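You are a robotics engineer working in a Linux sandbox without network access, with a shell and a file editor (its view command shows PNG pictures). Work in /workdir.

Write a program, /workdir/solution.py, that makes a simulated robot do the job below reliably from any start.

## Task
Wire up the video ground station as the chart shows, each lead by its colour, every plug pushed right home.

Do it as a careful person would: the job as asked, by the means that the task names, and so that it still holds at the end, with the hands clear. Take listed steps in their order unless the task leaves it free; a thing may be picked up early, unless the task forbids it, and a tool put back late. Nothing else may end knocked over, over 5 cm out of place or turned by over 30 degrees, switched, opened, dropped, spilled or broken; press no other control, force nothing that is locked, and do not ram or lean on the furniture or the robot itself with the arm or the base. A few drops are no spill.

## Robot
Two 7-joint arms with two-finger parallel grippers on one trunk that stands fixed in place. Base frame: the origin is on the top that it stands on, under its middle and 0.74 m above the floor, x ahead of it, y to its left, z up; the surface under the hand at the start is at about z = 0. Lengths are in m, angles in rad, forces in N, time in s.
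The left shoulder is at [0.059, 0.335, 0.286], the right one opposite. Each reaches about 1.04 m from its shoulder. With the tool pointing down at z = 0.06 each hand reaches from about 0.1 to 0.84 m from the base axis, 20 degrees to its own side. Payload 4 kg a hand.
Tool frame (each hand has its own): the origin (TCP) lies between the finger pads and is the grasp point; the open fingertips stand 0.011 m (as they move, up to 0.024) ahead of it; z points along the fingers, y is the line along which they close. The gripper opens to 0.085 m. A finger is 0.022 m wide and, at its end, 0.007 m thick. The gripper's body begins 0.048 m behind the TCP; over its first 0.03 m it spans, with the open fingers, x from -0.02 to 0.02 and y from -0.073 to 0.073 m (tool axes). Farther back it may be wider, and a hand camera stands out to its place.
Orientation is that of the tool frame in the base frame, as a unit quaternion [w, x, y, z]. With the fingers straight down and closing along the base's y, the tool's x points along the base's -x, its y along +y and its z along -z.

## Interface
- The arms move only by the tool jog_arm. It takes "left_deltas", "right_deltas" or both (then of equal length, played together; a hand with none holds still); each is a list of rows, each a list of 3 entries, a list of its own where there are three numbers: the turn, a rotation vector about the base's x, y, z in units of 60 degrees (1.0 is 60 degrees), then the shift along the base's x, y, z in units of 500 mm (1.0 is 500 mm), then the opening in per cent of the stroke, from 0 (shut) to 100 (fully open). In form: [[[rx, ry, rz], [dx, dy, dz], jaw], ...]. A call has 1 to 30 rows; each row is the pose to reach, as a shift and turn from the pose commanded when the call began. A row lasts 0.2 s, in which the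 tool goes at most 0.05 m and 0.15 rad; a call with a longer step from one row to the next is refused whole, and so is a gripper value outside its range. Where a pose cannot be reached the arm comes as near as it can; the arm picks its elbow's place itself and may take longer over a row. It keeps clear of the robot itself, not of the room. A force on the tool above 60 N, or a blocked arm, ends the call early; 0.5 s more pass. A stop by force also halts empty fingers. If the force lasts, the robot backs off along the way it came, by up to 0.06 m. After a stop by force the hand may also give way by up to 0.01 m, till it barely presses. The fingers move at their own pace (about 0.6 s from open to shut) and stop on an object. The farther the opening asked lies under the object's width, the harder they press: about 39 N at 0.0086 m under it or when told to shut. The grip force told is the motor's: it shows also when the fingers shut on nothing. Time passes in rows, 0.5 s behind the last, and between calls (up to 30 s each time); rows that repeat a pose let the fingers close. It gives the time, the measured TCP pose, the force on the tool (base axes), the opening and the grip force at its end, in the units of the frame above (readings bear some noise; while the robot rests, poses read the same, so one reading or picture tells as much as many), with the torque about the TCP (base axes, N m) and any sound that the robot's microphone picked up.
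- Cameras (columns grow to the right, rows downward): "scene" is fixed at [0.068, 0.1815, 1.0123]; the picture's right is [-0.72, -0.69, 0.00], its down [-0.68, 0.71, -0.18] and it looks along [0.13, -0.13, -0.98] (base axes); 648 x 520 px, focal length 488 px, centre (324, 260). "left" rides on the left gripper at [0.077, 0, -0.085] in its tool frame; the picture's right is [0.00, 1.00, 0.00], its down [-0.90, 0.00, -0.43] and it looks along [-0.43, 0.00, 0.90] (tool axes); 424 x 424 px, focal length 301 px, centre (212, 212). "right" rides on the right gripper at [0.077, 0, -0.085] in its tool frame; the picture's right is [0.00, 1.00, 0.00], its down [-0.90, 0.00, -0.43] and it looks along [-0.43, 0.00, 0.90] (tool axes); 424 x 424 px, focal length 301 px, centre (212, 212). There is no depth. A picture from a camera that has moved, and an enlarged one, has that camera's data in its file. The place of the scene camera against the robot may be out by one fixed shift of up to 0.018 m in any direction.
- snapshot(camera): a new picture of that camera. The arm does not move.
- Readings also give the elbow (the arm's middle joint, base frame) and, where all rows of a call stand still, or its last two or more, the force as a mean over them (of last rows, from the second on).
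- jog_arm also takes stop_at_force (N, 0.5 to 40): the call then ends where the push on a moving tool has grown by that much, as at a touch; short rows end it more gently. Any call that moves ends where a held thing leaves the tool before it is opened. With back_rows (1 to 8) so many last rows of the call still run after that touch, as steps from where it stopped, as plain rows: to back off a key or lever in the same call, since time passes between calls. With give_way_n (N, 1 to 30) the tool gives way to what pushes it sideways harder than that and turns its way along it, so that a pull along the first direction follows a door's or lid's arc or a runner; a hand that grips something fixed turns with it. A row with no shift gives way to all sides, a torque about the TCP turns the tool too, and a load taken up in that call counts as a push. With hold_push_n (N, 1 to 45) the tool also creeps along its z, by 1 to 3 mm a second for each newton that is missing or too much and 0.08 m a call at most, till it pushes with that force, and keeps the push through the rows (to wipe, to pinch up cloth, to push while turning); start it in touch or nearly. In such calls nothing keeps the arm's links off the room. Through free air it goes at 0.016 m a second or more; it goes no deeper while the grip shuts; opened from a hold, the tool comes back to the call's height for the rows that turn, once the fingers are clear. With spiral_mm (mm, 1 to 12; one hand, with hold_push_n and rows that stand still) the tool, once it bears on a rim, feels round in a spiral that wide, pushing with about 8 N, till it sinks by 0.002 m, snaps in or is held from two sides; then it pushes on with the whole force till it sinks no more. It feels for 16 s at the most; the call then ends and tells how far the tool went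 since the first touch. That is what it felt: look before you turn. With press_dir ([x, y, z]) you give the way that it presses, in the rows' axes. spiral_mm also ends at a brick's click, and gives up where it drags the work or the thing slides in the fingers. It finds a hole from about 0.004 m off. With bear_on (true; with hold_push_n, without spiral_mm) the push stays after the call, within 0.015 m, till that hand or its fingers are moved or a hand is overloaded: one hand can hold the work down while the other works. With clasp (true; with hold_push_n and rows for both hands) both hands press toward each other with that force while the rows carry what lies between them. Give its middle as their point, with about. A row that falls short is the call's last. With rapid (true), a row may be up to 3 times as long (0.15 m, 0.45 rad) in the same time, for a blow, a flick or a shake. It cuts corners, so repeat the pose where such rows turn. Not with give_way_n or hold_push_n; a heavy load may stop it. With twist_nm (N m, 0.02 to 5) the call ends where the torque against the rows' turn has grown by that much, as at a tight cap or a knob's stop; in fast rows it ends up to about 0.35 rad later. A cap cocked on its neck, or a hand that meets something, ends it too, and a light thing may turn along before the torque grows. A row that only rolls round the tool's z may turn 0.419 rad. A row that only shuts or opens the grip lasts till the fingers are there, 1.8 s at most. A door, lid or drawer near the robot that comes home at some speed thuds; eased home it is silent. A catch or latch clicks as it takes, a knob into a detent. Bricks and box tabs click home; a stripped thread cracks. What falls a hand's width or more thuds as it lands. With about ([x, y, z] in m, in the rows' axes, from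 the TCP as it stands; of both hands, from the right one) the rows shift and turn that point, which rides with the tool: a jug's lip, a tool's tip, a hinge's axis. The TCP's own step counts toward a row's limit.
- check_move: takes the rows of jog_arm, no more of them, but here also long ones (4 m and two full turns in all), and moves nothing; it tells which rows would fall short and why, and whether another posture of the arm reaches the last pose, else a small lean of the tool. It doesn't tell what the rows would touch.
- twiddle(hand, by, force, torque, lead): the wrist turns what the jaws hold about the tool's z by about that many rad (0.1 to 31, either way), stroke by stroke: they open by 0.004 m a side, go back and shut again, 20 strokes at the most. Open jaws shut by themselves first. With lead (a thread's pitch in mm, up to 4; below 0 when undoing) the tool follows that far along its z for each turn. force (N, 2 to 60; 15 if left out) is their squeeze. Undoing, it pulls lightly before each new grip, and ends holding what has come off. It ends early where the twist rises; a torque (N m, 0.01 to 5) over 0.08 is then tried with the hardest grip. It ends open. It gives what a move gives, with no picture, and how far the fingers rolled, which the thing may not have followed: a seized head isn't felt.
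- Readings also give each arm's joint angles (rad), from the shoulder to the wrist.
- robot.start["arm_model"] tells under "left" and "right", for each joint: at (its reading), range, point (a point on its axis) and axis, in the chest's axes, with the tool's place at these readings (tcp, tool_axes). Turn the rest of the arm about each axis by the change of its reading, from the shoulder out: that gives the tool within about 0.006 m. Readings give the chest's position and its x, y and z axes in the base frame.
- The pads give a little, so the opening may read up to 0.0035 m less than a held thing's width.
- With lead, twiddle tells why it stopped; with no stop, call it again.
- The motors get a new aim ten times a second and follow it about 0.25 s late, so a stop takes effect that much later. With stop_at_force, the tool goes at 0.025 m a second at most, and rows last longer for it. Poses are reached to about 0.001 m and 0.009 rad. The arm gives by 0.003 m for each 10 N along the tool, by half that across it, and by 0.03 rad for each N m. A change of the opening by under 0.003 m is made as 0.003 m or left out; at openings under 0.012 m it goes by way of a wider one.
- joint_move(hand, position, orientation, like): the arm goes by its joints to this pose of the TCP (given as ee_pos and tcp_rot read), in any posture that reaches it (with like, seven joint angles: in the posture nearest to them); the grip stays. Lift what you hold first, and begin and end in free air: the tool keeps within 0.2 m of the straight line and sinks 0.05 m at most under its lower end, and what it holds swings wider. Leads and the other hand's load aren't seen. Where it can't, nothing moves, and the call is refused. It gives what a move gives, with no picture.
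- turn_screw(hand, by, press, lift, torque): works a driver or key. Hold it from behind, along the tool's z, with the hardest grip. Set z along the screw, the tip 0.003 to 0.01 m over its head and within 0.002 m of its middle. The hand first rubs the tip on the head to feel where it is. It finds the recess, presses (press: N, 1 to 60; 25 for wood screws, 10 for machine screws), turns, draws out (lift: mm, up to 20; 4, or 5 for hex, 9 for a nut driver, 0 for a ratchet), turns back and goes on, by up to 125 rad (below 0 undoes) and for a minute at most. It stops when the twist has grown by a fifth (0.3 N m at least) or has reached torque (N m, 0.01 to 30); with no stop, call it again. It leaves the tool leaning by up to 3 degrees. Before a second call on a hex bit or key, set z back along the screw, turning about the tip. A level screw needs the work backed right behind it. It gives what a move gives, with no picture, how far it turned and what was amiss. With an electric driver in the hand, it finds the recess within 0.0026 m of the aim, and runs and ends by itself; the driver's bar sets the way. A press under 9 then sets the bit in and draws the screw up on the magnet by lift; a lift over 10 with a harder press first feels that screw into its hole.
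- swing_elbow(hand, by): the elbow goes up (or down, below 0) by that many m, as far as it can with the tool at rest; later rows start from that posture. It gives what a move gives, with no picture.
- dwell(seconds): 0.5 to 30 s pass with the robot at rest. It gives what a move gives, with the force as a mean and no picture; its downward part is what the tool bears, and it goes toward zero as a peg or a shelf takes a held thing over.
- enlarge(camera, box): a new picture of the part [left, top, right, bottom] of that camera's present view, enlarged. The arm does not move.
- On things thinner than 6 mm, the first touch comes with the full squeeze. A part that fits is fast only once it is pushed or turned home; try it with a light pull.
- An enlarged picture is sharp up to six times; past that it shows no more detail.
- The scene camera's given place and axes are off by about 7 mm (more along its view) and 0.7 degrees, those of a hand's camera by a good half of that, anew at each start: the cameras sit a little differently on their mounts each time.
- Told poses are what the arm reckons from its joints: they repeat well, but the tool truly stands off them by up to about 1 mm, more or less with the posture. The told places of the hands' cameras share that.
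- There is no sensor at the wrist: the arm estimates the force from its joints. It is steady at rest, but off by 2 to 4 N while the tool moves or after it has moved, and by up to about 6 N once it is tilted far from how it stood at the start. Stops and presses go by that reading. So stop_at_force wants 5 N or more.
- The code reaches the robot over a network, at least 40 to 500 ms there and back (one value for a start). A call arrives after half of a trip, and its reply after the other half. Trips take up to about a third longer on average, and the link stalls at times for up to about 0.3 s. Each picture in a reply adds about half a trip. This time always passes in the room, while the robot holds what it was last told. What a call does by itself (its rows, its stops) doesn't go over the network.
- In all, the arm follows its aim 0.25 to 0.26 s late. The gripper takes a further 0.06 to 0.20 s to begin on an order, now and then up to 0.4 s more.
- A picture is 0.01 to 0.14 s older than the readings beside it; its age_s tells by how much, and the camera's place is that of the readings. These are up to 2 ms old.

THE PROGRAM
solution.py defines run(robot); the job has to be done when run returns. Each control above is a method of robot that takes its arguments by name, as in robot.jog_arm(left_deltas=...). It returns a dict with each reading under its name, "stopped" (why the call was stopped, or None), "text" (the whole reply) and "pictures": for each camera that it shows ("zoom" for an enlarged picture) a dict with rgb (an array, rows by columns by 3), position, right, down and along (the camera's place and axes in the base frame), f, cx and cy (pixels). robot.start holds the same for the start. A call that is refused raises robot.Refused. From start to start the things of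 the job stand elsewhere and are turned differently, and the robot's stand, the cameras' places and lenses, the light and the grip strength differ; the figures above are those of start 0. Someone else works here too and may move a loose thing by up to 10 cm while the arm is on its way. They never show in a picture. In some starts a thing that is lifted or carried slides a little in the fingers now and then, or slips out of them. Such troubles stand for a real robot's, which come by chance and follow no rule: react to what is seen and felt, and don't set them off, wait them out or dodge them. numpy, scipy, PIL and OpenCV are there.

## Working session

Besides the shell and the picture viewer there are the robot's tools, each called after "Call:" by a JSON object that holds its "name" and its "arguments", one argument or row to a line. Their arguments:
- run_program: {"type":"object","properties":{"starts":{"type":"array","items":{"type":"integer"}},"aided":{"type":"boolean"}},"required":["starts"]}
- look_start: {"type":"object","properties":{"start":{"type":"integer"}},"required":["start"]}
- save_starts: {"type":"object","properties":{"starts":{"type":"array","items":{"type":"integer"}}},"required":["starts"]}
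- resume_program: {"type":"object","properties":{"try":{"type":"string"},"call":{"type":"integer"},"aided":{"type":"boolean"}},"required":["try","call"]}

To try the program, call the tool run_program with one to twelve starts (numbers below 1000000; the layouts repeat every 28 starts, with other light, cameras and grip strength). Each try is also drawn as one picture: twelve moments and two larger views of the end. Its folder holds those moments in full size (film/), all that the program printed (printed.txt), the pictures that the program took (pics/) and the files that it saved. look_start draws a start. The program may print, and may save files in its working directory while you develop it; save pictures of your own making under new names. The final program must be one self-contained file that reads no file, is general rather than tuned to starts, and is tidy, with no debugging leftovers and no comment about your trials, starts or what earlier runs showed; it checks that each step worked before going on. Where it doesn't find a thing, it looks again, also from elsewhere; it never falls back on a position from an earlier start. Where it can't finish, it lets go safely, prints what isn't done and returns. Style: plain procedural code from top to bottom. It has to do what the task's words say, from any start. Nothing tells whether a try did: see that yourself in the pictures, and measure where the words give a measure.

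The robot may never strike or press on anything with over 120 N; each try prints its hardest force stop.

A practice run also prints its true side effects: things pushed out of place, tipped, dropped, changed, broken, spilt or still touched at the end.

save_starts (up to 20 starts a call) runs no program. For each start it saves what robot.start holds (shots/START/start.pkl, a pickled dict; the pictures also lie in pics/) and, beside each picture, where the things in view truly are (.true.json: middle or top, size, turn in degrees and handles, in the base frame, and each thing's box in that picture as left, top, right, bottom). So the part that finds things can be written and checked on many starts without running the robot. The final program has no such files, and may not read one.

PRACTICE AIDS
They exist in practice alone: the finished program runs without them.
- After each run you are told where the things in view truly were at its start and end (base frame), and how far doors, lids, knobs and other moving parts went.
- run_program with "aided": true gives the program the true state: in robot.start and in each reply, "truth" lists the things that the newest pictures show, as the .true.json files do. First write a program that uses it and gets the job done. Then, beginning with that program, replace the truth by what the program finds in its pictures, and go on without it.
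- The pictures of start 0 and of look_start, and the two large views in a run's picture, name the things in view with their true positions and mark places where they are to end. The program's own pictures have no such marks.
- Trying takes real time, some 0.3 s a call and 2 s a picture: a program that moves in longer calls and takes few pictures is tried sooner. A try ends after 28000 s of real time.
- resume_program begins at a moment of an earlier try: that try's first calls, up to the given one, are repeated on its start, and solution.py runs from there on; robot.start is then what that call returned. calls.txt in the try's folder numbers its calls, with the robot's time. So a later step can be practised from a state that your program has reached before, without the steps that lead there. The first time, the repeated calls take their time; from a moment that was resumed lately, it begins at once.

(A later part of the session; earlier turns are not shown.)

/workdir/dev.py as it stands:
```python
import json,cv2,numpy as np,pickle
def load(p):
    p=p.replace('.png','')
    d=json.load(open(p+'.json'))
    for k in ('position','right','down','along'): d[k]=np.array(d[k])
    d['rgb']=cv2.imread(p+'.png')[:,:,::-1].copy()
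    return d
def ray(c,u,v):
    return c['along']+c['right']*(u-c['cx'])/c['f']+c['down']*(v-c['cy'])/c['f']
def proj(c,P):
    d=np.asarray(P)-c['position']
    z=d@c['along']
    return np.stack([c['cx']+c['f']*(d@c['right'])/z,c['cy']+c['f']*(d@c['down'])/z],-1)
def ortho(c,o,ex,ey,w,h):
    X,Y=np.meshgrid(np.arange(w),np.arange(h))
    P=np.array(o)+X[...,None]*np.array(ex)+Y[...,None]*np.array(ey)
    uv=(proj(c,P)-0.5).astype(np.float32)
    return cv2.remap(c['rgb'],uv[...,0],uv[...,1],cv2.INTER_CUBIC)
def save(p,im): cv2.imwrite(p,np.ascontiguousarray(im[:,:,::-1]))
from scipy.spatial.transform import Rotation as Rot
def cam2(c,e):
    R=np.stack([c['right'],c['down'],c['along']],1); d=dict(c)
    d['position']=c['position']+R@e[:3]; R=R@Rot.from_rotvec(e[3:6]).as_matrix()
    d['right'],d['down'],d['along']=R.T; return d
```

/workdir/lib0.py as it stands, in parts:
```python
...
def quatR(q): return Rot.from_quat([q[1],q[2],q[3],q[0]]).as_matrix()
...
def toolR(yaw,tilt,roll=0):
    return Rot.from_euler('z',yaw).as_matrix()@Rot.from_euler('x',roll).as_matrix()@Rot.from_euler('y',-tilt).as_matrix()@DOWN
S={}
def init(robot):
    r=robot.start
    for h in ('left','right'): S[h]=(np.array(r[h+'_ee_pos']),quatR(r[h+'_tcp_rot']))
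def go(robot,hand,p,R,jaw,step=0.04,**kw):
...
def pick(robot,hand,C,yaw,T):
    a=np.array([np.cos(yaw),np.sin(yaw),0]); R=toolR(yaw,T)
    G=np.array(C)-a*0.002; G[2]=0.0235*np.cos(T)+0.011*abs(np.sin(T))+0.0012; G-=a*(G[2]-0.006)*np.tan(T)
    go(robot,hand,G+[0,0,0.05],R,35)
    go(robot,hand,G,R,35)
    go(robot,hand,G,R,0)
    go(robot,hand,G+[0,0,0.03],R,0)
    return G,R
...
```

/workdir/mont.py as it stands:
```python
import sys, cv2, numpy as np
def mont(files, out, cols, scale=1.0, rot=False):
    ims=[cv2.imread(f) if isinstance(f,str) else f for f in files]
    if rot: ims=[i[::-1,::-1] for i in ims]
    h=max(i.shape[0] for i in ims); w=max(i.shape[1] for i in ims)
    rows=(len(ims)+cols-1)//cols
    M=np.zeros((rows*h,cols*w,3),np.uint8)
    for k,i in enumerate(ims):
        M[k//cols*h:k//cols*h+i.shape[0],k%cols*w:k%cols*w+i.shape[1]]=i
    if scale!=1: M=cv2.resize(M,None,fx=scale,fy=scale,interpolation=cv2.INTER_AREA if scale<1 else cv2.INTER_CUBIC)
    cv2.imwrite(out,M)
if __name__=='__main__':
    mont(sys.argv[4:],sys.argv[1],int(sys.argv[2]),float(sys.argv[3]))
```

View /workdir/v/a.png

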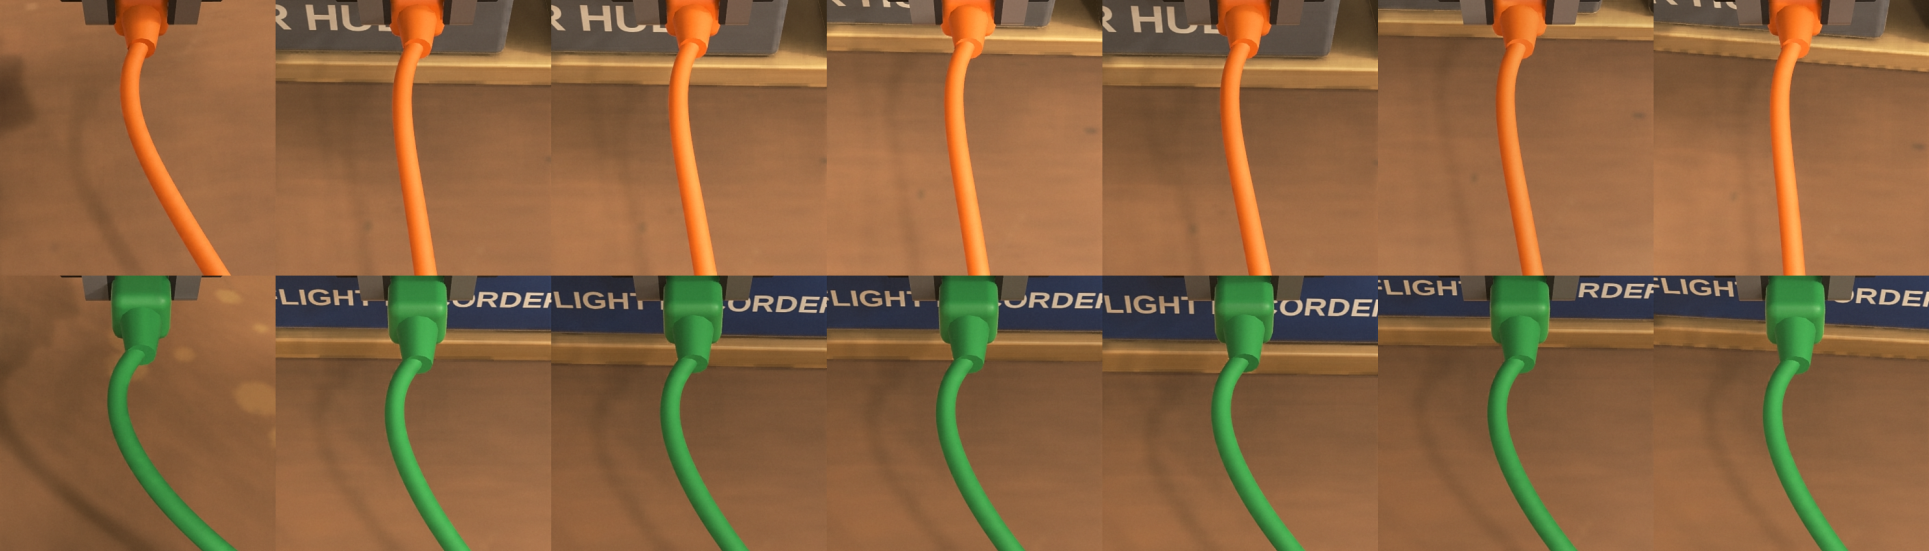

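```bash
cd /workdir; python3 - <<'EOF'
from dev import *
import glob
for f in sorted(glob.glob('runs/008_start0/pics/*zoom.png')):
    c=load(f); R=np.stack([c['right'],c['down'],c['along']],1)
    M=np.array([[0,1,0],[-0.9,0,-0.43],[-0.43,0,0.9]]); M/=np.linalg.norm(M,axis=1)[:,None]
    Rt=R@M
    print(f[-12:],c['position'].round(4),'tilt',np.degrees(np.arcsin(Rt[0,2])).round(1),'yaw',np.degrees(np.arcsin(-Rt[0,1])).round(1),c['f'],c['cx'],c['cy'])
EOF
grep -E "^go|TRIAL" runs/008_start0/printed.txt | cut -c1-200 | sed -n 1,36p
```

```text
008_zoom.png [ 0.1893 -0.0348  0.1111] tilt 19.5 yaw -11.0 912.6 212.0 308.9
013_zoom.png [ 0.2705 -0.0718  0.1313] tilt 16.3 yaw 0.2 912.6 212.0 308.9
019_zoom.png [ 0.2694 -0.0703  0.1297] tilt 17.1 yaw -0.2 912.6 212.0 308.9
025_zoom.png [ 0.2808 -0.0704  0.1518] tilt 6.8 yaw 0.3 912.6 212.0 308.9
031_zoom.png [ 0.2677 -0.0705  0.1262] tilt 18.6 yaw -0.2 912.6 212.0 308.9
037_zoom.png [ 0.2871 -0.0705  0.1607] tilt 2.1 yaw 0.3 912.6 212.0 308.9
043_zoom.png [ 0.2742 -0.0869  0.1425] tilt 11.0 yaw 6.2 912.6 212.0 308.9
056_zoom.png [0.1373 0.0517 0.1118] tilt 15.2 yaw 37.7 912.6 212.0 308.9
061_zoom.png [0.2832 0.1272 0.1397] tilt 11.5 yaw -0.1 912.6 212.0 308.9
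067_zoom.png [0.278  0.1265 0.1331] tilt 14.8 yaw 0.3 912.6 212.0 308.9
073_zoom.png [0.2821 0.1268 0.1385] tilt 12.0 yaw -0.0 912.6 212.0 308.9
079_zoom.png [0.2728 0.1273 0.1254] tilt 18.6 yaw -0.2 912.6 212.0 308.9
085_zoom.png [0.2851 0.1265 0.1451] tilt 8.6 yaw 0.3 912.6 212.0 308.9
091_zoom.png [0.2819 0.1176 0.1405] tilt 11.0 yaw 3.9 912.6 212.0 308.9
go left [0.33 0.33 0.5 ] -> [0.3294, 0.3307, 0.4999] [-0.003 -0.005 -0.003] [-0.4, -1.4, 0.9] 0.0853 [-0.408, -0.061, -0.353, 1.292, -0.026, 1.904, 2.693] [0.032, 0.3239, 0.7062]   1.1
go right [ 0.26  -0.028  0.2  ] -> [0.2598, -0.0283, 0.1997] [0. 0. 0.] [0.0, 0.6, 1.3] 0.0299 [0.991, 0.211, -0.321, 2.093, 0.559, 0.834, 1.459] [0.1122, -0.261, 0.6979]   1.0
go right [ 0.2885 -0.0542  0.077 ] -> [0.2881, -0.0545, 0.0767] [-0.005  0.001 -0.   ] [-0.6, 2.3, -0.4] 0.0299 [1.087, 0.497, -0.11, 2.243, 0.902, 0.513, 0.948] [0.158, -0.1551, 0.6559]   0.9
go right [ 0.2885 -0.0542  0.027 ] -> [0.288, -0.0548, 0.027] [-0.005  0.001 -0.   ] [0.0, -0.1, -0.3] 0.0299 [1.225, 0.635, 0.073, 2.276, 1.094, 0.337, 0.724] [0.1501, -0.0961, 0.624]   1.2
go right [ 0.2885 -0.0542  0.027 ] -> [0.2888, -0.054, 0.0272] [-0.003  0.001  0.   ] [0.7, -0.4, 0.1] 0.012 [1.222, 0.635, 0.072, 2.274, 1.093, 0.339, 0.726] [0.1502, -0.0971, 0.624]   0.8
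go right [ 0.2885 -0.0542  0.057 ] -> [0.2883, -0.0547, 0.0569] [-0.003  0.001  0.   ] [0.3, 1.7, -1.2] 0.012 [1.143, 0.55, -0.037, 2.26, 0.97, 0.442, 0.869] [0.156, -0.1329, 0.6449]   1.0
go right [ 0.3353 -0.073   0.069 ] -> [0.3355, -0.0733, 0.0693] [ 0.004 -0.002  0.003] [-0.6, 0.5, 0.3] 0.012 [0.979, 0.496, -0.007, 2.3, 1.136, 0.325, 1.073] [0.1761, -0.1671, 0.6559]   1.7
go right [ 0.3553 -0.073   0.069 ] -> [0.3556, -0.0733, 0.0683] [ 0.002 -0.002  0.   ] [-1.3, 0.4, 0.2] 0.012 [0.913, 0.513, -0.024, 2.264, 1.115, 0.325, 1.148] [0.1902, -0.1702, 0.653]   1.3
TRIAL pitch 0 yaw 0 F 26 tip [ 0.0087 -0.0003 -0.0002] snap [-3.9, 2.5, -1.6] stopped in row 5 (right hand): it sank and bears again, or is held from two sides; the commanded pose is now the measured 
go right [ 0.3324 -0.073   0.0709] -> [0.3326, -0.073, 0.0709] [0. 0. 0.] [-0.8, 0.8, 0.1] 0.012 [0.82, 0.501, -0.175, 2.244, 0.946, 0.408, 1.302] [0.201, -0.1871, 0.6559] pop  2.5
go right [ 0.3339 -0.073   0.0667] -> [0.3341, -0.0731, 0.0663] [ 0.002 -0.001  0.   ] [-0.4, 0.7, 0.2] 0.012 [1.232, 0.524, 0.248, 2.346, 1.319, 0.243, 0.826] [0.1361, -0.1319, 0.649]   1.4
go right [ 0.3539 -0.073   0.0667] -> [0.3541, -0.0729, 0.0664] [ 0.002  0.001 -0.002] [-0.4, 2.2, 0.2] 0.012 [1.159, 0.532, 0.227, 2.313, 1.292, 0.237, 0.909] [0.151, -0.1352, 0.6478]   1.2
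TRIAL pitch 4 yaw 0 F 26 tip [ 0.0088 -0.0006  0.0001] snap [-1.6, 1.1, 0.6] stopped in row 5 (right hand): it sank and bears again, or is held from two sides; the commanded pose is now the measured o
go right [ 0.3322 -0.0728  0.0707] -> [0.3318, -0.0727, 0.071] [0. 0. 0.] [-1.1, 1.5, -0.6] 0.012 [0.892, 0.499, -0.105, 2.246, 0.92, 0.401, 1.304] [0.1901, -0.177, 0.6549] pop  2.5
go right [ 0.3369 -0.073   0.0713] -> [0.3374, -0.073, 0.0711] [ 0.003 -0.003 -0.004] [-0.4, 1.4, -0.4] 0.012 [0.833, 0.494, -0.124, 2.248, 0.909, 0.363, 1.349] [0.1979, -0.187, 0.6571]   1.2
go right [ 0.3569 -0.073   0.0713] -> [0.3569, -0.0723, 0.0713] [ 0.003 -0.001 -0.004] [0.1, 1.8, -0.7] 0.012 [0.766, 0.51, -0.15, 2.21, 0.89, 0.377, 1.419] [0.2109, -0.1919, 0.6531]   1.3
TRIAL pitch -4 yaw 0 F 26 tip [ 0.0036 -0.0001  0.0001] None [-2.7, -0.4, -0.6] stopped in row 5 (right hand): it sank and bears again, or is held from two sides; the commanded pose is now the measure
go right [ 0.3316 -0.0725  0.076 ] -> [0.3319, -0.0727, 0.0762] [-0.002  0.002 -0.002] [-1.7, 1.9, -0.7] 0.012 [0.539, 0.539, -0.414, 2.117, 0.632, 0.56, 1.71] [0.246, -0.225, 0.648]   2.4
go right [ 0.3327 -0.073   0.0643] -> [0.332, -0.0728, 0.0645] [ 0.005  0.003 -0.005] [1.4, 0.9, 0.2] 0.012 [1.679, 0.661, 0.792, 2.398, 1.237, -0.035, 0.833] [0.0392, -0.069, 0.615]   2.4
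go right [ 0.3527 -0.073   0.0643] -> [0.3521, -0.0735, 0.0645] [-0.001  0.001 -0.004] [-1.6, 1.2, -0.7] 0.012 [1.606, 0.663, 0.771, 2.367, 1.264, -0.035, 0.855] [0.0579, -0.067, 0.6149]   1.3
TRIAL pitch 8 yaw 0 F 26 tip [ 0.0089 -0.0003  0.    ] snap [-2.3, 1.5, 0.2] stopped in row 5 (right hand): it sank and bears again, or is held from two sides; the commanded pose is now the measured o
go right [ 0.3317 -0.0726  0.0698] -> [0.3317, -0.0731, 0.0702] [-0.002 -0.    -0.   ] [-0.3, 1.4, -1.3] 0.012 [1.016, 0.497, 0.033, 2.267, 0.911, 0.346, 1.295] [0.1699, -0.1619, 0.656] pop  2.7
go right [ 0.3386 -0.073   0.0734] -> [0.3388, -0.0728, 0.0735] [-0.004 -0.    -0.   ] [-2.2, 1.6, -0.6] 0.012 [0.688, 0.504, -0.248, 2.19, 0.742, 0.431, 1.569] [0.2192, -0.2059, 0.6551]   1.6
go right [ 0.3586 -0.073   0.0734] -> [0.3586, -0.0734, 0.0734] [-0.004 -0.    -0.   ] [-1.6, 1.1, -0.2] 0.012 [0.632, 0.524, -0.267, 2.149, 0.728, 0.449, 1.628] [0.232, -0.2112, 0.6511]   1.3
TRIAL pitch -8 yaw 0 F 26 tip [ 0.0009 -0.0003  0.    ] None [-4.2, 2.1, 3.2] stopped in row 5 (right hand): it sank and bears again, or is held from two sides; the commanded pose is now the measured 
go right [ 0.3313 -0.0726  0.0781] -> [0.3324, -0.0725, 0.0777] [ 0.002 -0.002  0.   ] [-1.6, -0.2, 0.3] 0.012 [0.445, 0.567, -0.48, 2.061, 0.527, 0.627, 1.85] [0.2639, -0.2389, 0.6419]   2.3
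go right [ 0.3354 -0.0758  0.069 ] -> [0.3367, -0.0753, 0.0686] [ 0.001 -0.002 -0.002] [0.1, 1.4, -0.6] 0.012 [1.11, 0.49, 0.199, 2.332, 1.08, 0.192, 1.23] [0.1528, -0.1541, 0.6561]   1.9
go right [ 0.3554 -0.0758  0.069 ] -> [0.3562, -0.0762, 0.0682] [ 0.001  0.    -0.002] [-0.9, 0.9, -1.3] 0.012 [1.019, 0.503, 0.15, 2.295, 1.058, 0.206, 1.304] [0.171, -0.16, 0.654]   1.1
TRIAL pitch 0 yaw 5 F 26 tip [ 0.0037 -0.0003 -0.0001] None [-3.7, 0.0, -0.5] stopped in row 5 (right hand): it sank and bears again, or is held from two sides; the commanded pose is now the measured 
go right [ 0.3298 -0.0767  0.0737] -> [0.3307, -0.0763, 0.0734] [0. 0. 0.] [0.2, 0.5, 0.5] 0.012 [0.646, 0.487, -0.276, 2.229, 0.749, 0.384, 1.677] [0.2199, -0.217, 0.658]   2.7
go right [ 0.2885 -0.0542  0.057 ] -> [0.2896, -0.0542, 0.0571] [ 0.005 -0.004 -0.   ] [-0.7, 0.8, -0.6] 0.012 [1.365, 0.552, 0.265, 2.274, 0.71, 0.314, 1.127] [0.1112, -0.1139, 0.6429]   1.8
go right [ 0.2885 -0.0542  0.027 ] -> [0.2895, -0.0539, 0.0274] [ 0.007 -0.002  0.002] [-1.6, 0.4, 1.9] 0.012 [1.421, 0.651, 0.346, 2.292, 0.761, 0.192, 1.054] [0.1042, -0.0769, 0.6189]   1.2
go right [ 0.2885 -0.0542  0.027 ] -> [0.2893, -0.0541, 0.0272] [ 0.007 -0.002  0.002] [-0.9, 0.4, 0.6] 0.0299 [1.422, 0.651, 0.347, 2.292, 0.761, 0.192, 1.052] [0.1042, -0.0769, 0.6189]   1.1
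go right [ 0.2885 -0.0542  0.127 ] -> [0.2889, -0.0548, 0.1272] [ 0.011 -0.     0.005] [-1.3, 0.5, 0.2] 0.0299 [1.239, 0.351, 0.093, 2.21, 0.59, 0.572, 1.299] [0.1122, -0.1948, 0.681]   1.1
go right [0.26   0.0597 0.2   ] -> [0.2605, 0.06, 0.2003] [ 0.003  0.006 -0.004] [0.5, 1.5, 0.0] 0.0296 [1.297, 0.363, -0.037, 1.847, 0.45, 0.897, 1.527] [0.105, -0.188, 0.679]   0.7
go right [0.2154 0.1135 0.077 ] -> [0.2164, 0.1132, 0.0766] [-0.     0.004 -0.001] [-0.6, 1.3, 0.5] 0.0299 [1.346, 0.574, -0.044, 2.044, 0.785, 0.354, 1.705] [0.116, -0.109, 0.639]   0.8
```

```bash
cd /workdir; cat > t1.py <<'EOF'
def meas(r,h): return np.array(r[h+'_ee_pos']),quatR(r[h+'_tcp_rot'])
def tru(r,col): return [(t['centre'],t.get('yaw'),t.get('tilt')) for t in r['truth'] if col in t['name'] and 'plug' in t['name'] and t['centre'][2]>0.02]
def trial(robot,hand,col,tipT,sock,T,dp,dyaw,force,pin):
    R=toolR(dyaw,T+dp)
    tip=np.array(sock)+[-0.003,0,0]
    go(robot,hand,tip-R@tipT,R,0)
    print('PRE',tru(robot.enlarge(camera=hand,box=[147,205,277,335]),col))
    t=time.time()
    r=go(robot,hand,tip+[0.003+pin+0.016,0,0]-R@tipT,R,0,step=0.002,stop_at_force=force)
    p,Rm=meas(r,hand)
    print('TRIAL pitch',round(np.degrees(dp)),'yaw',round(np.degrees(dyaw)),'F',force,'tip',(p+Rm@tipT-sock).round(4),r.get('heard'),r[hand+'_wrist_force'],r[hand+'_ft_torque'],np.degrees(Rot.from_matrix(Rm@R.T).as_rotvec()).round(1),r['stopped'],r['t'],round(time.time()-t,1))
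    print('POST',tru(robot.enlarge(camera=hand,box=[147,205,277,335]),col))
    if not r['stopped']: S[hand]=(tip+[0.003+pin+0.016,0,0]-R@tipT,R)
    else: S[hand]=(p,R)
    go(robot,hand,tip-[0.006,0,0]-R@tipT,R,0,step=0.006)
def run(robot):
    init(robot)
    T=0.25
    go(robot,'left',[0.33,0.33,0.5],toolR(0.5,0.0),100)
    for col,sock,L,sh in (('green',[0.390,0.125,0.048],0.028,0.0025),('orange',[0.390,-0.073,0.048],0.023,0)):
        go(robot,'right',[0.26,0.0,0.2],toolR(0,T),35)
        tr=robot.snapshot(camera='scene')['truth']
        t=min([t for t in tr if col in t['name'] and 'plug' in t['name']],key=lambda t:t['centre'][1])
        yaw=np.radians(t['yaw']+90); a=np.array([np.cos(yaw),np.sin(yaw),0]); C=np.array(t['centre'])-a*sh
        G,R=pick(robot,'right',C-a*0.003,yaw,T)
        tipT=R.T@(C+a*L-G)
        robot.enlarge(camera='right',box=[147,205,277,335])
        for dp,dy in ((0,0),(3,0),(-3,0),(0,4),(6,0),(-6,0),(9,0),(-9,0)):
            trial(robot,'right',col,tipT,np.array(sock),T,np.radians(dp),np.radians(dy),30,L-0.014)
        go(robot,'right',G+[0,0,0.03],R,0); go(robot,'right',G,R,0); go(robot,'right',G,R,35); go(robot,'right',G+[0,0,0.1],R,35)
EOF
cat lib0.py t1.py > solution.py
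```

```text
(no output)
```

Call:
{"name": "run_program", "arguments": {
  "starts": [0],
  "aided": true
}}

```text
start 0: the program ran to its end; ended at 131 s after 103 calls; force stops 0; side effects: none; picture: runs/009_start0/film.png
truly, at the start (base frame, m): white power lead middle [0.249, 0.396, 0.003]; white power plug middle [0.339, 0.367, 0.006], turned -123.0 degrees; white power plug middle [0.312, 0.325, 0.006], turned -123.0 degrees; green video lead middle [0.114, 0.078, 0.003]; green video plug middle [0.201, 0.173, 0.006], turned -54.0 degrees; green video plug middle [0.225, 0.121, 0.006], turned -52.0 degrees; orange power lead middle [0.203, -0.017, 0.004]; orange power plug middle [0.306, -0.006, 0.006], turned -95.0 degrees; orange power plug middle [0.298, -0.056, 0.006], turned -101.0 degrees; red power lead middle [0.194, -0.149, 0.002]; red power plug middle [0.316, -0.139, 0.006], turned -94.0 degrees; red power plug middle [0.307, -0.188, 0.006], turned -100.0 degrees; yellow video lead middle [0.262, -0.251, 0.003]; yellow video plug middle [0.358, -0.24, 0.006], turned -99.0 degrees; yellow video plug middle [0.35, -0.29, 0.006], turned -99.0 degrees; wiring chart middle [0.586, 0.06, 0.133], turned -90.0 degrees
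truly, at the end (base frame, m): white power lead middle [0.249, 0.396, 0.003]; white power plug middle [0.339, 0.367, 0.006], turned -123.0 degrees; white power plug middle [0.312, 0.325, 0.006], turned -123.0 degrees; green video lead middle [0.134, 0.057, 0.003]; green video plug middle [0.201, 0.173, 0.006], turned -51.0 degrees; green video plug middle [0.229, 0.117, 0.006], turned -34.0 degrees; orange power lead middle [0.211, -0.018, 0.003]; orange power plug middle [0.325, -0.003, 0.006], turned -93.0 degrees; orange power plug middle [0.297, -0.055, 0.006], turned -98.0 degrees; red power lead middle [0.194, -0.149, 0.002]; red power plug middle [0.316, -0.139, 0.006], turned -94.0 degrees; red power plug middle [0.307, -0.188, 0.006], turned -100.0 degrees; yellow video lead middle [0.262, -0.251, 0.003]; yellow video plug middle [0.358, -0.24, 0.006], turned -99.0 degrees; wiring chart middle [0.586, 0.06, 0.133], turned -90.0 degrees; wing rib middle [0.258, -0.387, 0.026], turned -90.0 degrees
was asked; the commanded pose now lies on the row's line, as far along as the tool got 4.8
TRIAL pitch 9 yaw 0 F 30 tip [ 0.0033 -0.0004 -0.0018] None [-3.1, 1.4, 2.1] [-0.24, -0.43, -0.3] [-1.7  4.2  0.8] stopped in row 13 (right hand): the force on the tool changed by as much as was asked; the commanded pose now lies on the row's line, as far along as the tool got 118.7 4.8
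POST [([0.371, -0.074, 0.046], -89.0, 97)]
go right [ 0.3449 -0.073   0.0632] -> [0.3454, -0.0729, 0.0627] [-0.025  0.065  0.013] [-1.4, -0.2, 0.0] 0.012 [0.785, 0.545, -0.236, 2.257, 1.208, 0.445, 1.049] [0.217, -0.181, 0.6469]   2.6
go right [ 0.3574 -0.073   0.0736] -> [0.3573, -0.0732, 0.0728] [-0.025  0.063  0.023] [-3.2, -0.6, -1.3] 0.012 [0.248, 0.677, -0.714, 1.997, 0.723, 0.735, 1.745] [0.3141, -0.2729, 0.616]   3.8
PRE [([0.364, -0.073, 0.051], -89.0, 79)]
go right [ 0.3854 -0.073   0.0736] -> [0.3646, -0.0731, 0.0744] [-0.033  0.095  0.026] [-2.7, -0.8, 0.4] 0.012 [0.218, 0.703, -0.737, 1.948, 0.691, 0.787, 1.805] [0.324, -0.279, 0.609]  stopped in row 14 (right hand): the force on the tool changed by as much as was asked; the commanded pose now lies on the row's line, as far along as the tool got 5.0
TRIAL pitch -9 yaw 0 F 30 tip [ 0.0017 -0.0002 -0.0019] None [-2.7, -0.8, 0.4] [0.08, -0.28, 0.04] [-1.9  5.4  1.5] stopped in row 14 (right hand): the force on the tool changed by as much as was asked; the commanded pose now lies on the row's line, as far along as the tool got 124.9 5.0
POST [([0.371, -0.074, 0.053], -88.0, 78)]
go right [ 0.3514 -0.073   0.0736] -> [0.3509, -0.0733, 0.0733] [-0.033  0.095  0.026] [-1.8, -0.5, -0.1] 0.012 [0.236, 0.689, -0.735, 1.983, 0.695, 0.766, 1.773] [0.3189, -0.275, 0.613]   1.9
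go right [ 0.288  -0.0525  0.0567] -> [0.2882, -0.0527, 0.0567] [-0.01   0.1    0.021] [-2.1, -1.1, -1.7] 0.012 [0.766, 0.572, -0.335, 2.152, 0.703, 0.538, 1.246] [0.2271, -0.1771, 0.6411]   2.1
go right [ 0.288  -0.0525  0.0267] -> [0.2879, -0.0521, 0.0274] [-0.011  0.098  0.021] [-2.9, 0.1, 3.1] 0.012 [0.829, 0.639, -0.257, 2.173, 0.787, 0.447, 1.155] [0.2332, -0.1499, 0.624]   2.1
go right [ 0.288  -0.0525  0.0267] -> [0.288, -0.0521, 0.0263] [-0.009  0.098  0.021] [-3.1, 0.3, 1.1] 0.0299 [0.833, 0.642, -0.253, 2.173, 0.791, 0.443, 1.152] [0.2331, -0.1491, 0.624]   1.1
go right [ 0.288  -0.0525  0.1267] -> [0.2874, -0.0528, 0.127] [-0.007  0.096  0.024] [-0.6, -1.5, -0.1] 0.0299 [0.642, 0.421, -0.49, 2.086, 0.538, 0.742, 1.417] [0.1988, -0.2339, 0.671]   0.8
```

```bash
cd /workdir; grep -E "TRIAL|PRE|POST" runs/009_start0/printed.txt | cut -c1-260; python3 -c "
from mont import *
import glob
mont(sorted(glob.glob('runs/009_start0/pics/*zoom.png'))[::2],'v/a.png',6,0.7,rot=True)"
```

```text
PRE [([0.361, 0.125, 0.048], -90.0, 90)]
TRIAL pitch 0 yaw 0 F 30 tip [ 0.0151 -0.0001 -0.0002] snap [-24.5, -5.8, 4.7] [-0.32, -0.32, -0.42] [-0.7  1.1  0.3] None 16.3 5.0
POST [([0.379, 0.125, 0.048], -90.0, 89)]
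PRE [([0.36, 0.125, 0.047], -90.0, 93)]
TRIAL pitch 3 yaw 0 F 30 tip [ 0.0147 -0.0001 -0.    ] snap [-24.7, -7.3, 9.2] [-0.37, -0.05, -0.31] [-0.5  1.1  0. ] None 23.4 4.9
POST [([0.378, 0.125, 0.047], -90.0, 92)]
PRE [([0.361, 0.125, 0.05], -90.0, 87)]
TRIAL pitch -3 yaw 0 F 30 tip [ 0.0094  0.0001 -0.0006] None [-3.6, 0.3, -0.8] [-0.25, -0.48, -0.11] [-0.2  0.8  0.4] stopped in row 17 (right hand): the force on the tool changed by as much as was asked; the commanded pose now lies on the row's line, as far a
POST [([0.373, 0.125, 0.049], -90.0, 87)]
PRE [([0.362, 0.123, 0.047], -86.0, 89)]
TRIAL pitch 0 yaw 4 F 30 tip [ 0.0098  0.0003 -0.0002] None [-1.5, 0.6, 1.5] [-0.15, -0.44, -0.3] [-0.4  0.6  0.1] stopped in row 17 (right hand): the force on the tool changed by as much as was asked; the commanded pose now lies on the row's line, as far alon
POST [([0.373, 0.123, 0.048], -86.0, 89)]
PRE [([0.36, 0.125, 0.044], -90.0, 96)]
TRIAL pitch 6 yaw 0 F 30 tip [ 0.0032 -0.0002 -0.    ] None [-2.2, 1.4, -0.1] [-0.29, -0.5, -0.31] [-0.2  0.5  0.2] stopped in row 14 (right hand): the force on the tool changed by as much as was asked; the commanded pose now lies on the row's line, as far alo
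POST [([0.367, 0.125, 0.046], -90.0, 96)]
PRE [([0.36, 0.125, 0.051], -90.0, 84)]
TRIAL pitch -6 yaw 0 F 30 tip [ 0.0075 -0.     -0.001 ] None [-2.4, 1.4, -0.4] [-0.22, -0.38, -0.06] [-0.5  0.8  0.3] stopped in row 17 (right hand): the force on the tool changed by as much as was asked; the commanded pose now lies on the row's line, as far a
POST [([0.371, 0.125, 0.051], -90.0, 83)]
PRE [([0.361, 0.125, 0.045], -90.0, 99)]
TRIAL pitch 9 yaw 0 F 30 tip [ 0.0068 -0.0001  0.0004] None [0.0, 1.0, -0.5] [-0.2, -0.19, -0.22] [-0.3  0.5  0.2] stopped in row 15 (right hand): the force on the tool changed by as much as was asked; the commanded pose now lies on the row's line, as far alon
POST [([0.37, 0.125, 0.045], -90.0, 99)]
PRE [([0.361, 0.126, 0.051], -90.0, 82)]
TRIAL pitch -9 yaw 0 F 30 tip [ 0.0057  0.     -0.0012] None [-1.5, -1.1, 0.3] [0.14, -0.26, -0.06] [-0.9  1.8  0.6] stopped in row 17 (right hand): the force on the tool changed by as much as was asked; the commanded pose now lies on the row's line, as far al
POST [([0.37, 0.125, 0.052], -90.0, 80)]
PRE [([0.366, -0.073, 0.049], -89.0, 89)]
TRIAL pitch 0 yaw 0 F 30 tip [ 0.0078 -0.0003 -0.0018] snap [-3.5, -0.5, -1.4] [-0.04, -0.43, -0.1] [-1.4  2.6  0.6] stopped in row 15 (right hand): the force on the tool changed by as much as was asked; the commanded pose now lies on the row's line, as far al
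POST [([0.376, -0.073, 0.048], -89.0, 89)]
PRE [([0.365, -0.074, 0.047], -90.0, 93)]
TRIAL pitch 3 yaw 0 F 30 tip [ 0.0076 -0.0002 -0.0016] snap [-2.6, 1.7, 0.3] [-0.31, -0.3, -0.13] [-1.   2.6  0.5] stopped in row 15 (right hand): the force on the tool changed by as much as was asked; the commanded pose now lies on the row's line, as far alon
POST [([0.376, -0.073, 0.047], -89.0, 92)]
PRE [([0.365, -0.072, 0.05], -89.0, 87)]
TRIAL pitch -3 yaw 0 F 30 tip [ 0.0074 -0.0005 -0.002 ] snap [-1.7, -0.6, 0.1] [0.0, -0.13, -0.01] [-1.2  2.6  0.8] stopped in row 15 (right hand): the force on the tool changed by as much as was asked; the commanded pose now lies on the row's line, as far alo
POST [([0.376, -0.073, 0.049], -89.0, 87)]
PRE [([0.365, -0.074, 0.049], -85.0, 90)]
TRIAL pitch 0 yaw 4 F 30 tip [ 0.0073 -0.0002 -0.0021] snap [-2.4, -1.0, -0.1] [-0.13, -0.05, -0.13] [-1.4  2.4  0.7] stopped in row 15 (right hand): the force on the tool changed by as much as was asked; the commanded pose now lies on the row's line, as far a
POST [([0.376, -0.075, 0.048], -85.0, 89)]
PRE [([0.365, -0.072, 0.048], -90.0, 96)]
TRIAL pitch 6 yaw 0 F 30 tip [ 0.0077 -0.0003 -0.0016] snap [1.4, 2.1, -3.8] [-0.41, -0.37, -0.2] [-1.3  2.5  0.1] stopped in row 14 (right hand): the force on the tool changed by as much as was asked; the commanded pose now lies on the row's line, as far alon
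POST [([0.376, -0.073, 0.046], -90.0, 96)]
PRE [([0.363, -0.072, 0.053], -90.0, 85)]
TRIAL pitch -6 yaw 0 F 30 tip [ 0.0031 -0.0002 -0.0019] None [-1.6, 0.7, -0.2] [-0.16, -0.24, 0.07] [-1.5  3.7  1. ] stopped in row 15 (right hand): the force on the tool changed by as much as was asked; the commanded pose now lies on the row's line, as far al
POST [([0.372, -0.073, 0.051], -89.0, 82)]
PRE [([0.364, -0.074, 0.045], -90.0, 97)]
TRIAL pitch 9 yaw 0 F 30 tip [ 0.0033 -0.0004 -0.0018] None [-3.1, 1.4, 2.1] [-0.24, -0.43, -0.3] [-1.7  4.2  0.8] stopped in row 13 (right hand): the force on the tool changed by as much as was asked; the commanded pose now lies on the row's line, as far alon
POST [([0.371, -0.074, 0.046], -89.0, 97)]
PRE [([0.364, -0.073, 0.051], -89.0, 79)]
TRIAL pitch -9 yaw 0 F 30 tip [ 0.0017 -0.0002 -0.0019] None [-2.7, -0.8, 0.4] [0.08, -0.28, 0.04] [-1.9  5.4  1.5] stopped in row 14 (right hand): the force on the tool changed by as much as was asked; the commanded pose now lies on the row's line, as far alo
POST [([0.371, -0.074, 0.053], -88.0, 78)]
```

View /workdir/v/a.png

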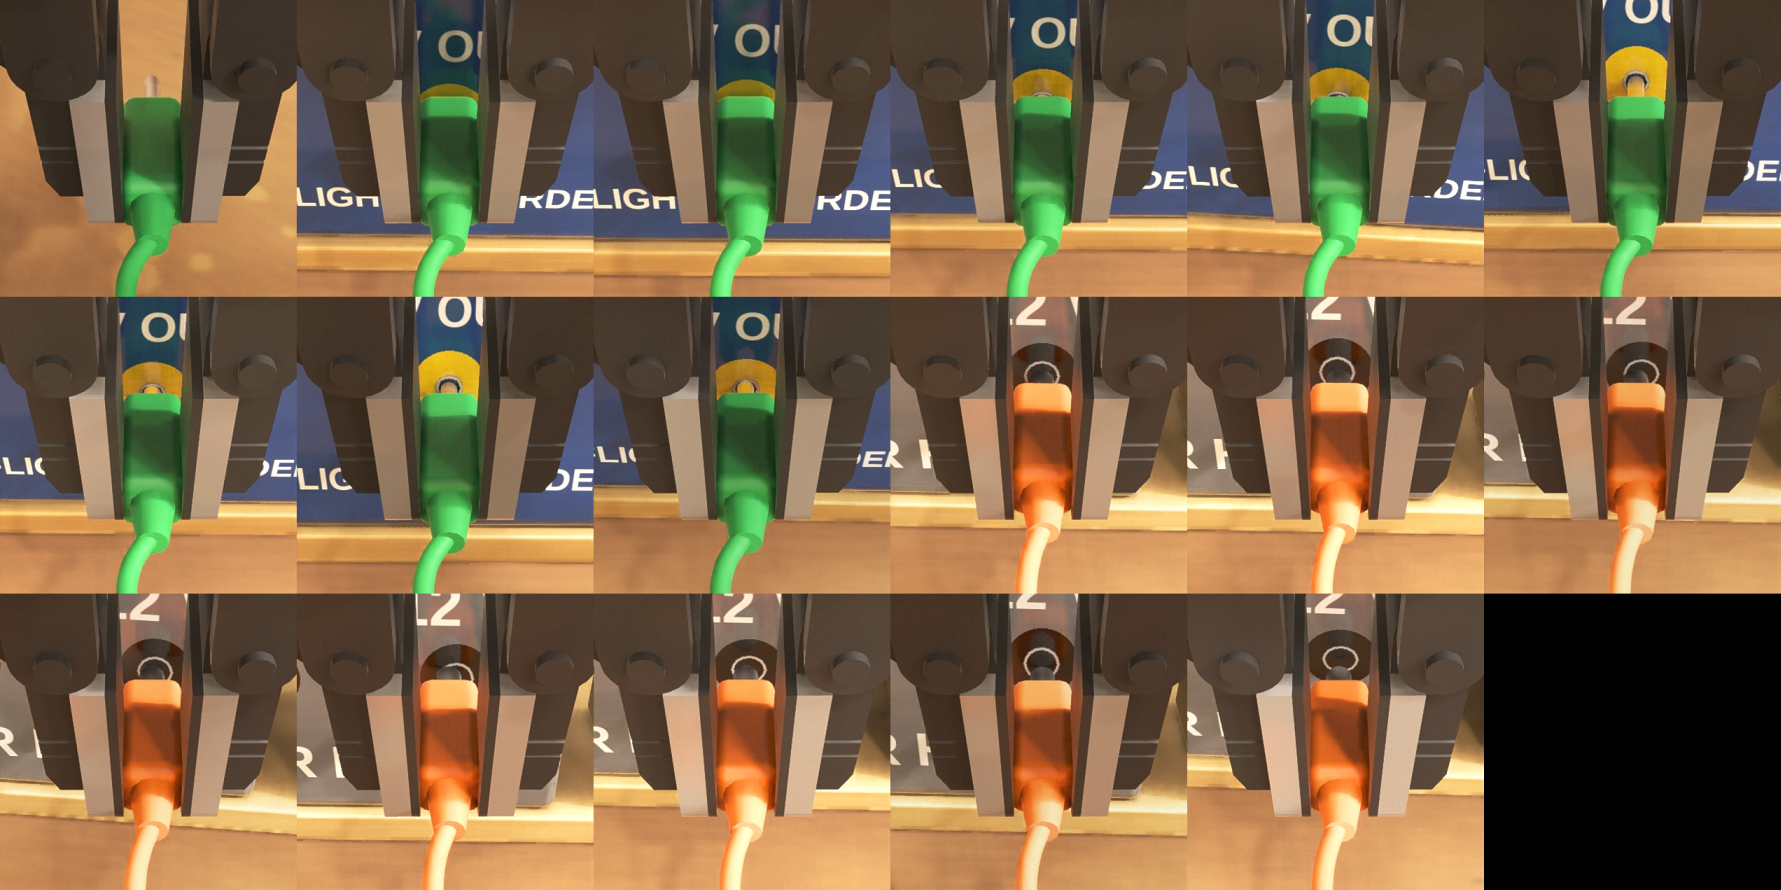

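```bash
cd /workdir; python3 - <<'EOF'
import pickle,numpy as np
from mont import *
for s in range(28):
    d=pickle.load(open(f'shots/{s}/start.pkl','rb'))
    print(s,np.round(d['pictures']['scene']['position'],2),np.round(d['left_ee_pos'],2),np.round(d['right_ee_pos'],2),np.round(d['left_joint angles'],1),np.round(d['right_joint angles'],1),np.round(d['chest position'],3))
print(d['arm_model']['left'])
mont([f'shots/{s}/pics/000_{h}.png' for s in (0,5,9,14) for h in ('left','right')],'v/a.png',4,1.0,rot=True)
EOF
```

```text
0 [0.07 0.18 1.01] [0.42 0.19 0.37] [ 0.36 -0.12  0.36] [-0.1  0.2 -0.6  1.4  0.1  1.5  2.6] [ 0.3  0.1 -0.4  1.5  0.1  1.5  2.5] [-0.     0.     0.286]
1 [0.06 0.12 0.99] [0.39 0.25 0.33] [ 0.36 -0.09  0.38] [-0.1  0.1 -0.3  1.7  0.   1.4  2.9] [ 0.4  0.2 -0.3  1.4  0.1  1.5  2.4] [0.    0.    0.286]
2 [-0.35 -0.48  1.13] [0.39 0.24 0.34] [ 0.45 -0.1   0.3 ] [ 0.1  0.1 -0.2  1.7  0.   1.4  2.9] [ 0.1  0.4 -0.6  1.4  0.2  1.4  2.4] [-0.     0.     0.286]
3 [ 0.1  -0.02  1.02] [0.44 0.31 0.36] [ 0.45 -0.07  0.37] [ 1.   0.3  1.3  1.5 -0.3  1.5 -2.8] [ 0.4  0.4 -0.3  1.1  0.1  1.6  2.5] [-0.     0.     0.286]
4 [ 0.08 -0.24  0.96] [0.32 0.19 0.39] [ 0.43 -0.17  0.34] [ 0.5 -0.  -0.   1.6  0.   1.6  2.7] [-0.2  0.3 -0.8  1.5  0.2  1.4  2.5] [ 0.    -0.     0.286]
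5 [-0.   -0.03  1.02] [0.4  0.23 0.36] [ 0.45 -0.1   0.29] [ 0.1  0.1 -0.2  1.6  0.   1.5  2.8] [ 0.1  0.4 -0.6  1.5  0.2  1.3  2.4] [-0.     0.     0.286]
6 [-0.1   0.02  0.78] [0.39 0.25 0.36] [ 0.37 -0.06  0.34] [-0.4  0.1 -0.8  1.6  0.1  1.4  2.8] [ 0.6  0.3 -0.2  1.5  0.   1.4  2.4] [-0.     0.     0.286]
7 [0.06 0.19 1.  ] [0.42 0.2  0.37] [ 0.36 -0.09  0.35] [-0.1  0.2 -0.6  1.5  0.1  1.5  2.7] [ 0.4  0.2 -0.3  1.5  0.1  1.5  2.4] [ 0.    -0.     0.286]
8 [0.12 0.07 1.02] [0.37 0.27 0.36] [ 0.37 -0.04  0.33] [ 0.   0.  -0.2  1.7  0.   1.5  3. ] [ 0.7  0.3 -0.1  1.4  0.   1.4  2.4] [ 0.    -0.     0.286]
9 [-0.1   0.02  0.78] [0.38 0.27 0.32] [ 0.38 -0.03  0.32] [-0.4  0.1 -0.6  1.8  0.   1.3  2.9] [ 0.7  0.3 -0.1  1.4  0.   1.4  2.4] [0.    0.    0.286]
10 [ 0.04 -0.28  1.05] [0.33 0.19 0.39] [ 0.44 -0.12  0.31] [ 0.4 -0.  -0.1  1.6 -0.   1.5  2.7] [ 0.1  0.4 -0.6  1.5  0.2  1.4  2.4] [0.    0.    0.286]
11 [0.02 0.08 1.  ] [0.4  0.23 0.32] [ 0.44 -0.14  0.33] [-0.   0.1 -0.3  1.7  0.   1.3  2.8] [-0.   0.4 -0.7  1.4  0.2  1.4  2.5] [-0.     0.     0.286]
12 [-0.09  0.01  0.78] [0.39 0.24 0.29] [ 0.45 -0.07  0.29] [ 0.   0.1 -0.3  1.8  0.   1.2  2.8] [ 0.4  0.4 -0.3  1.4  0.1  1.4  2.5] [0.    0.    0.286]
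13 [-0.09  0.01  0.78] [0.42 0.18 0.36] [ 0.36 -0.09  0.37] [ 0.   0.2 -0.4  1.5  0.1  1.5  2.7] [ 0.4  0.2 -0.3  1.4  0.1  1.5  2.4] [-0.    -0.     0.286]
14 [0.02 0.11 0.99] [0.43 0.45 0.36] [ 0.38 -0.02  0.29] [ 0.5  0.3  1.1  1.5 -0.2  1.5 -2.5] [ 0.7  0.3 -0.1  1.5  0.   1.3  2.3] [0.    0.    0.286]
15 [-0.11  0.05  0.97] [0.41 0.2  0.31] [ 0.44 -0.15  0.29] [-0.   0.2 -0.4  1.6  0.1  1.3  2.7] [-0.1  0.4 -0.7  1.6  0.2  1.3  2.5] [-0.     0.     0.286]
16 [-0.09 -0.    0.78] [0.42 0.18 0.38] [ 0.36 -0.1   0.38] [-0.1  0.2 -0.6  1.4  0.1  1.6  2.6] [ 0.4  0.2 -0.3  1.4  0.1  1.5  2.4] [ 0.    -0.     0.286]
17 [ 0.01 -0.07  1.03] [0.42 0.19 0.34] [ 0.44 -0.12  0.31] [-0.2  0.2 -0.7  1.5  0.1  1.4  2.6] [ 0.1  0.4 -0.6  1.4  0.2  1.4  2.5] [-0.     0.     0.286]
18 [0.02 0.06 1.04] [0.39 0.25 0.35] [ 0.44 -0.12  0.29] [-0.4  0.1 -0.7  1.6  0.1  1.4  2.8] [ 0.1  0.4 -0.6  1.5  0.2  1.3  2.4] [0.    0.    0.286]
19 [-0.08  0.16  1.01] [0.41 0.21 0.34] [ 0.36 -0.11  0.37] [ 0.1  0.1 -0.3  1.6  0.   1.4  2.8] [ 0.3  0.2 -0.4  1.5  0.1  1.5  2.4] [ 0.    -0.     0.286]
20 [0.03 0.05 1.  ] [0.42 0.18 0.33] [ 0.5  -0.21  0.3 ] [-0.1  0.3 -0.6  1.6  0.2  1.4  2.6] [-0.4  0.6 -1.1  1.4  0.5  1.5  2.4] [-0.    -0.     0.286]
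21 [-0.08  0.    0.78] [0.41 0.2  0.32] [ 0.36 -0.11  0.39] [-0.2  0.2 -0.7  1.6  0.2  1.3  2.6] [ 0.3  0.2 -0.4  1.4  0.1  1.6  2.4] [-0.     0.     0.286]
22 [-0.09  0.02  0.78] [0.43 0.45 0.29] [0.37 0.04 0.26] [ 0.6  0.4  1.4  1.7 -0.4  1.4 -2.3] [ 0.9  0.5 -0.   1.4  0.   1.3  2.3] [-0.    -0.     0.286]
23 [-0.08  0.01  0.78] [0.39 0.24 0.33] [ 0.38 -0.03  0.32] [-0.1  0.1 -0.4  1.7  0.   1.4  2.8] [ 0.7  0.3 -0.1  1.4  0.   1.4  2.4] [0.    0.    0.286]
24 [-0.09  0.    0.78] [0.4  0.23 0.35] [ 0.37 -0.08  0.32] [-0.1  0.1 -0.4  1.6  0.   1.4  2.8] [ 0.5  0.2 -0.2  1.6  0.1  1.4  2.4] [ 0.    -0.     0.286]
25 [-0.09  0.03  0.79] [0.43 0.4  0.33] [0.38 0.01 0.29] [ 0.9  0.4  1.5  1.6 -0.4  1.5 -2.5] [ 0.8  0.4 -0.1  1.4  0.   1.3  2.3] [-0.    -0.     0.286]
26 [-0.12  0.02  0.99] [0.49 0.4  0.34] [ 0.37 -0.03  0.3 ] [ 0.2  0.3  0.6  1.4 -0.2  1.5 -2.8] [ 0.7  0.3 -0.1  1.5  0.   1.3  2.4] [-0.     0.     0.286]
27 [-0.09 -0.01  0.78] [0.43 0.17 0.31] [ 0.42 -0.18  0.38] [ 0.1  0.2 -0.4  1.6  0.1  1.3  2.7] [-0.2  0.3 -0.8  1.4  0.2  1.6  2.6] [ 0.    -0.     0.286]
{'at': [0.12619, 0.23981, -0.34994, 1.5804, 0.08325, 1.33588, 2.65552], 'range': [[-3.05433, 3.05433], [-2.19911, 2.19911], [-3.05433, 3.05433], [0.03491, 2.53073], [-3.05433, 3.05433], [-2.04204, 2.04204], [-3.05433, 3.05433]], 'point': [[0.06, 0.33, -0.1283], [0.0607, 0.3353, 0.0], [0.1111, 0.3354, 0.2044], [0.1578, 0.3234, 0.4093], [0.3341, 0.2229, 0.3613], [0.4251, 0.1746, 0.3367], [0.425, 0.1744, 0.1692]], 'axis': [[0.0, 0.0, -1.0], [0.1259, 0.992, 0.0], [0.2357, -0.0299, 0.9714], [0.4487, 0.89, -0.0815], [0.8597, -0.4548, -0.2325], [0.4675, 0.884, -0.0005], [0.0, -0.0006, -1.0]], 'slides': [False, False, False, False, False, False, False], 'tcp': [0.425, 0.1743, 0.0272], 'tool_axes': [[-1.0, 0.0004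, 0.0], [0.0004, 1.0, -0.0006], [0.0, -0.0006, -1.0]]}
```

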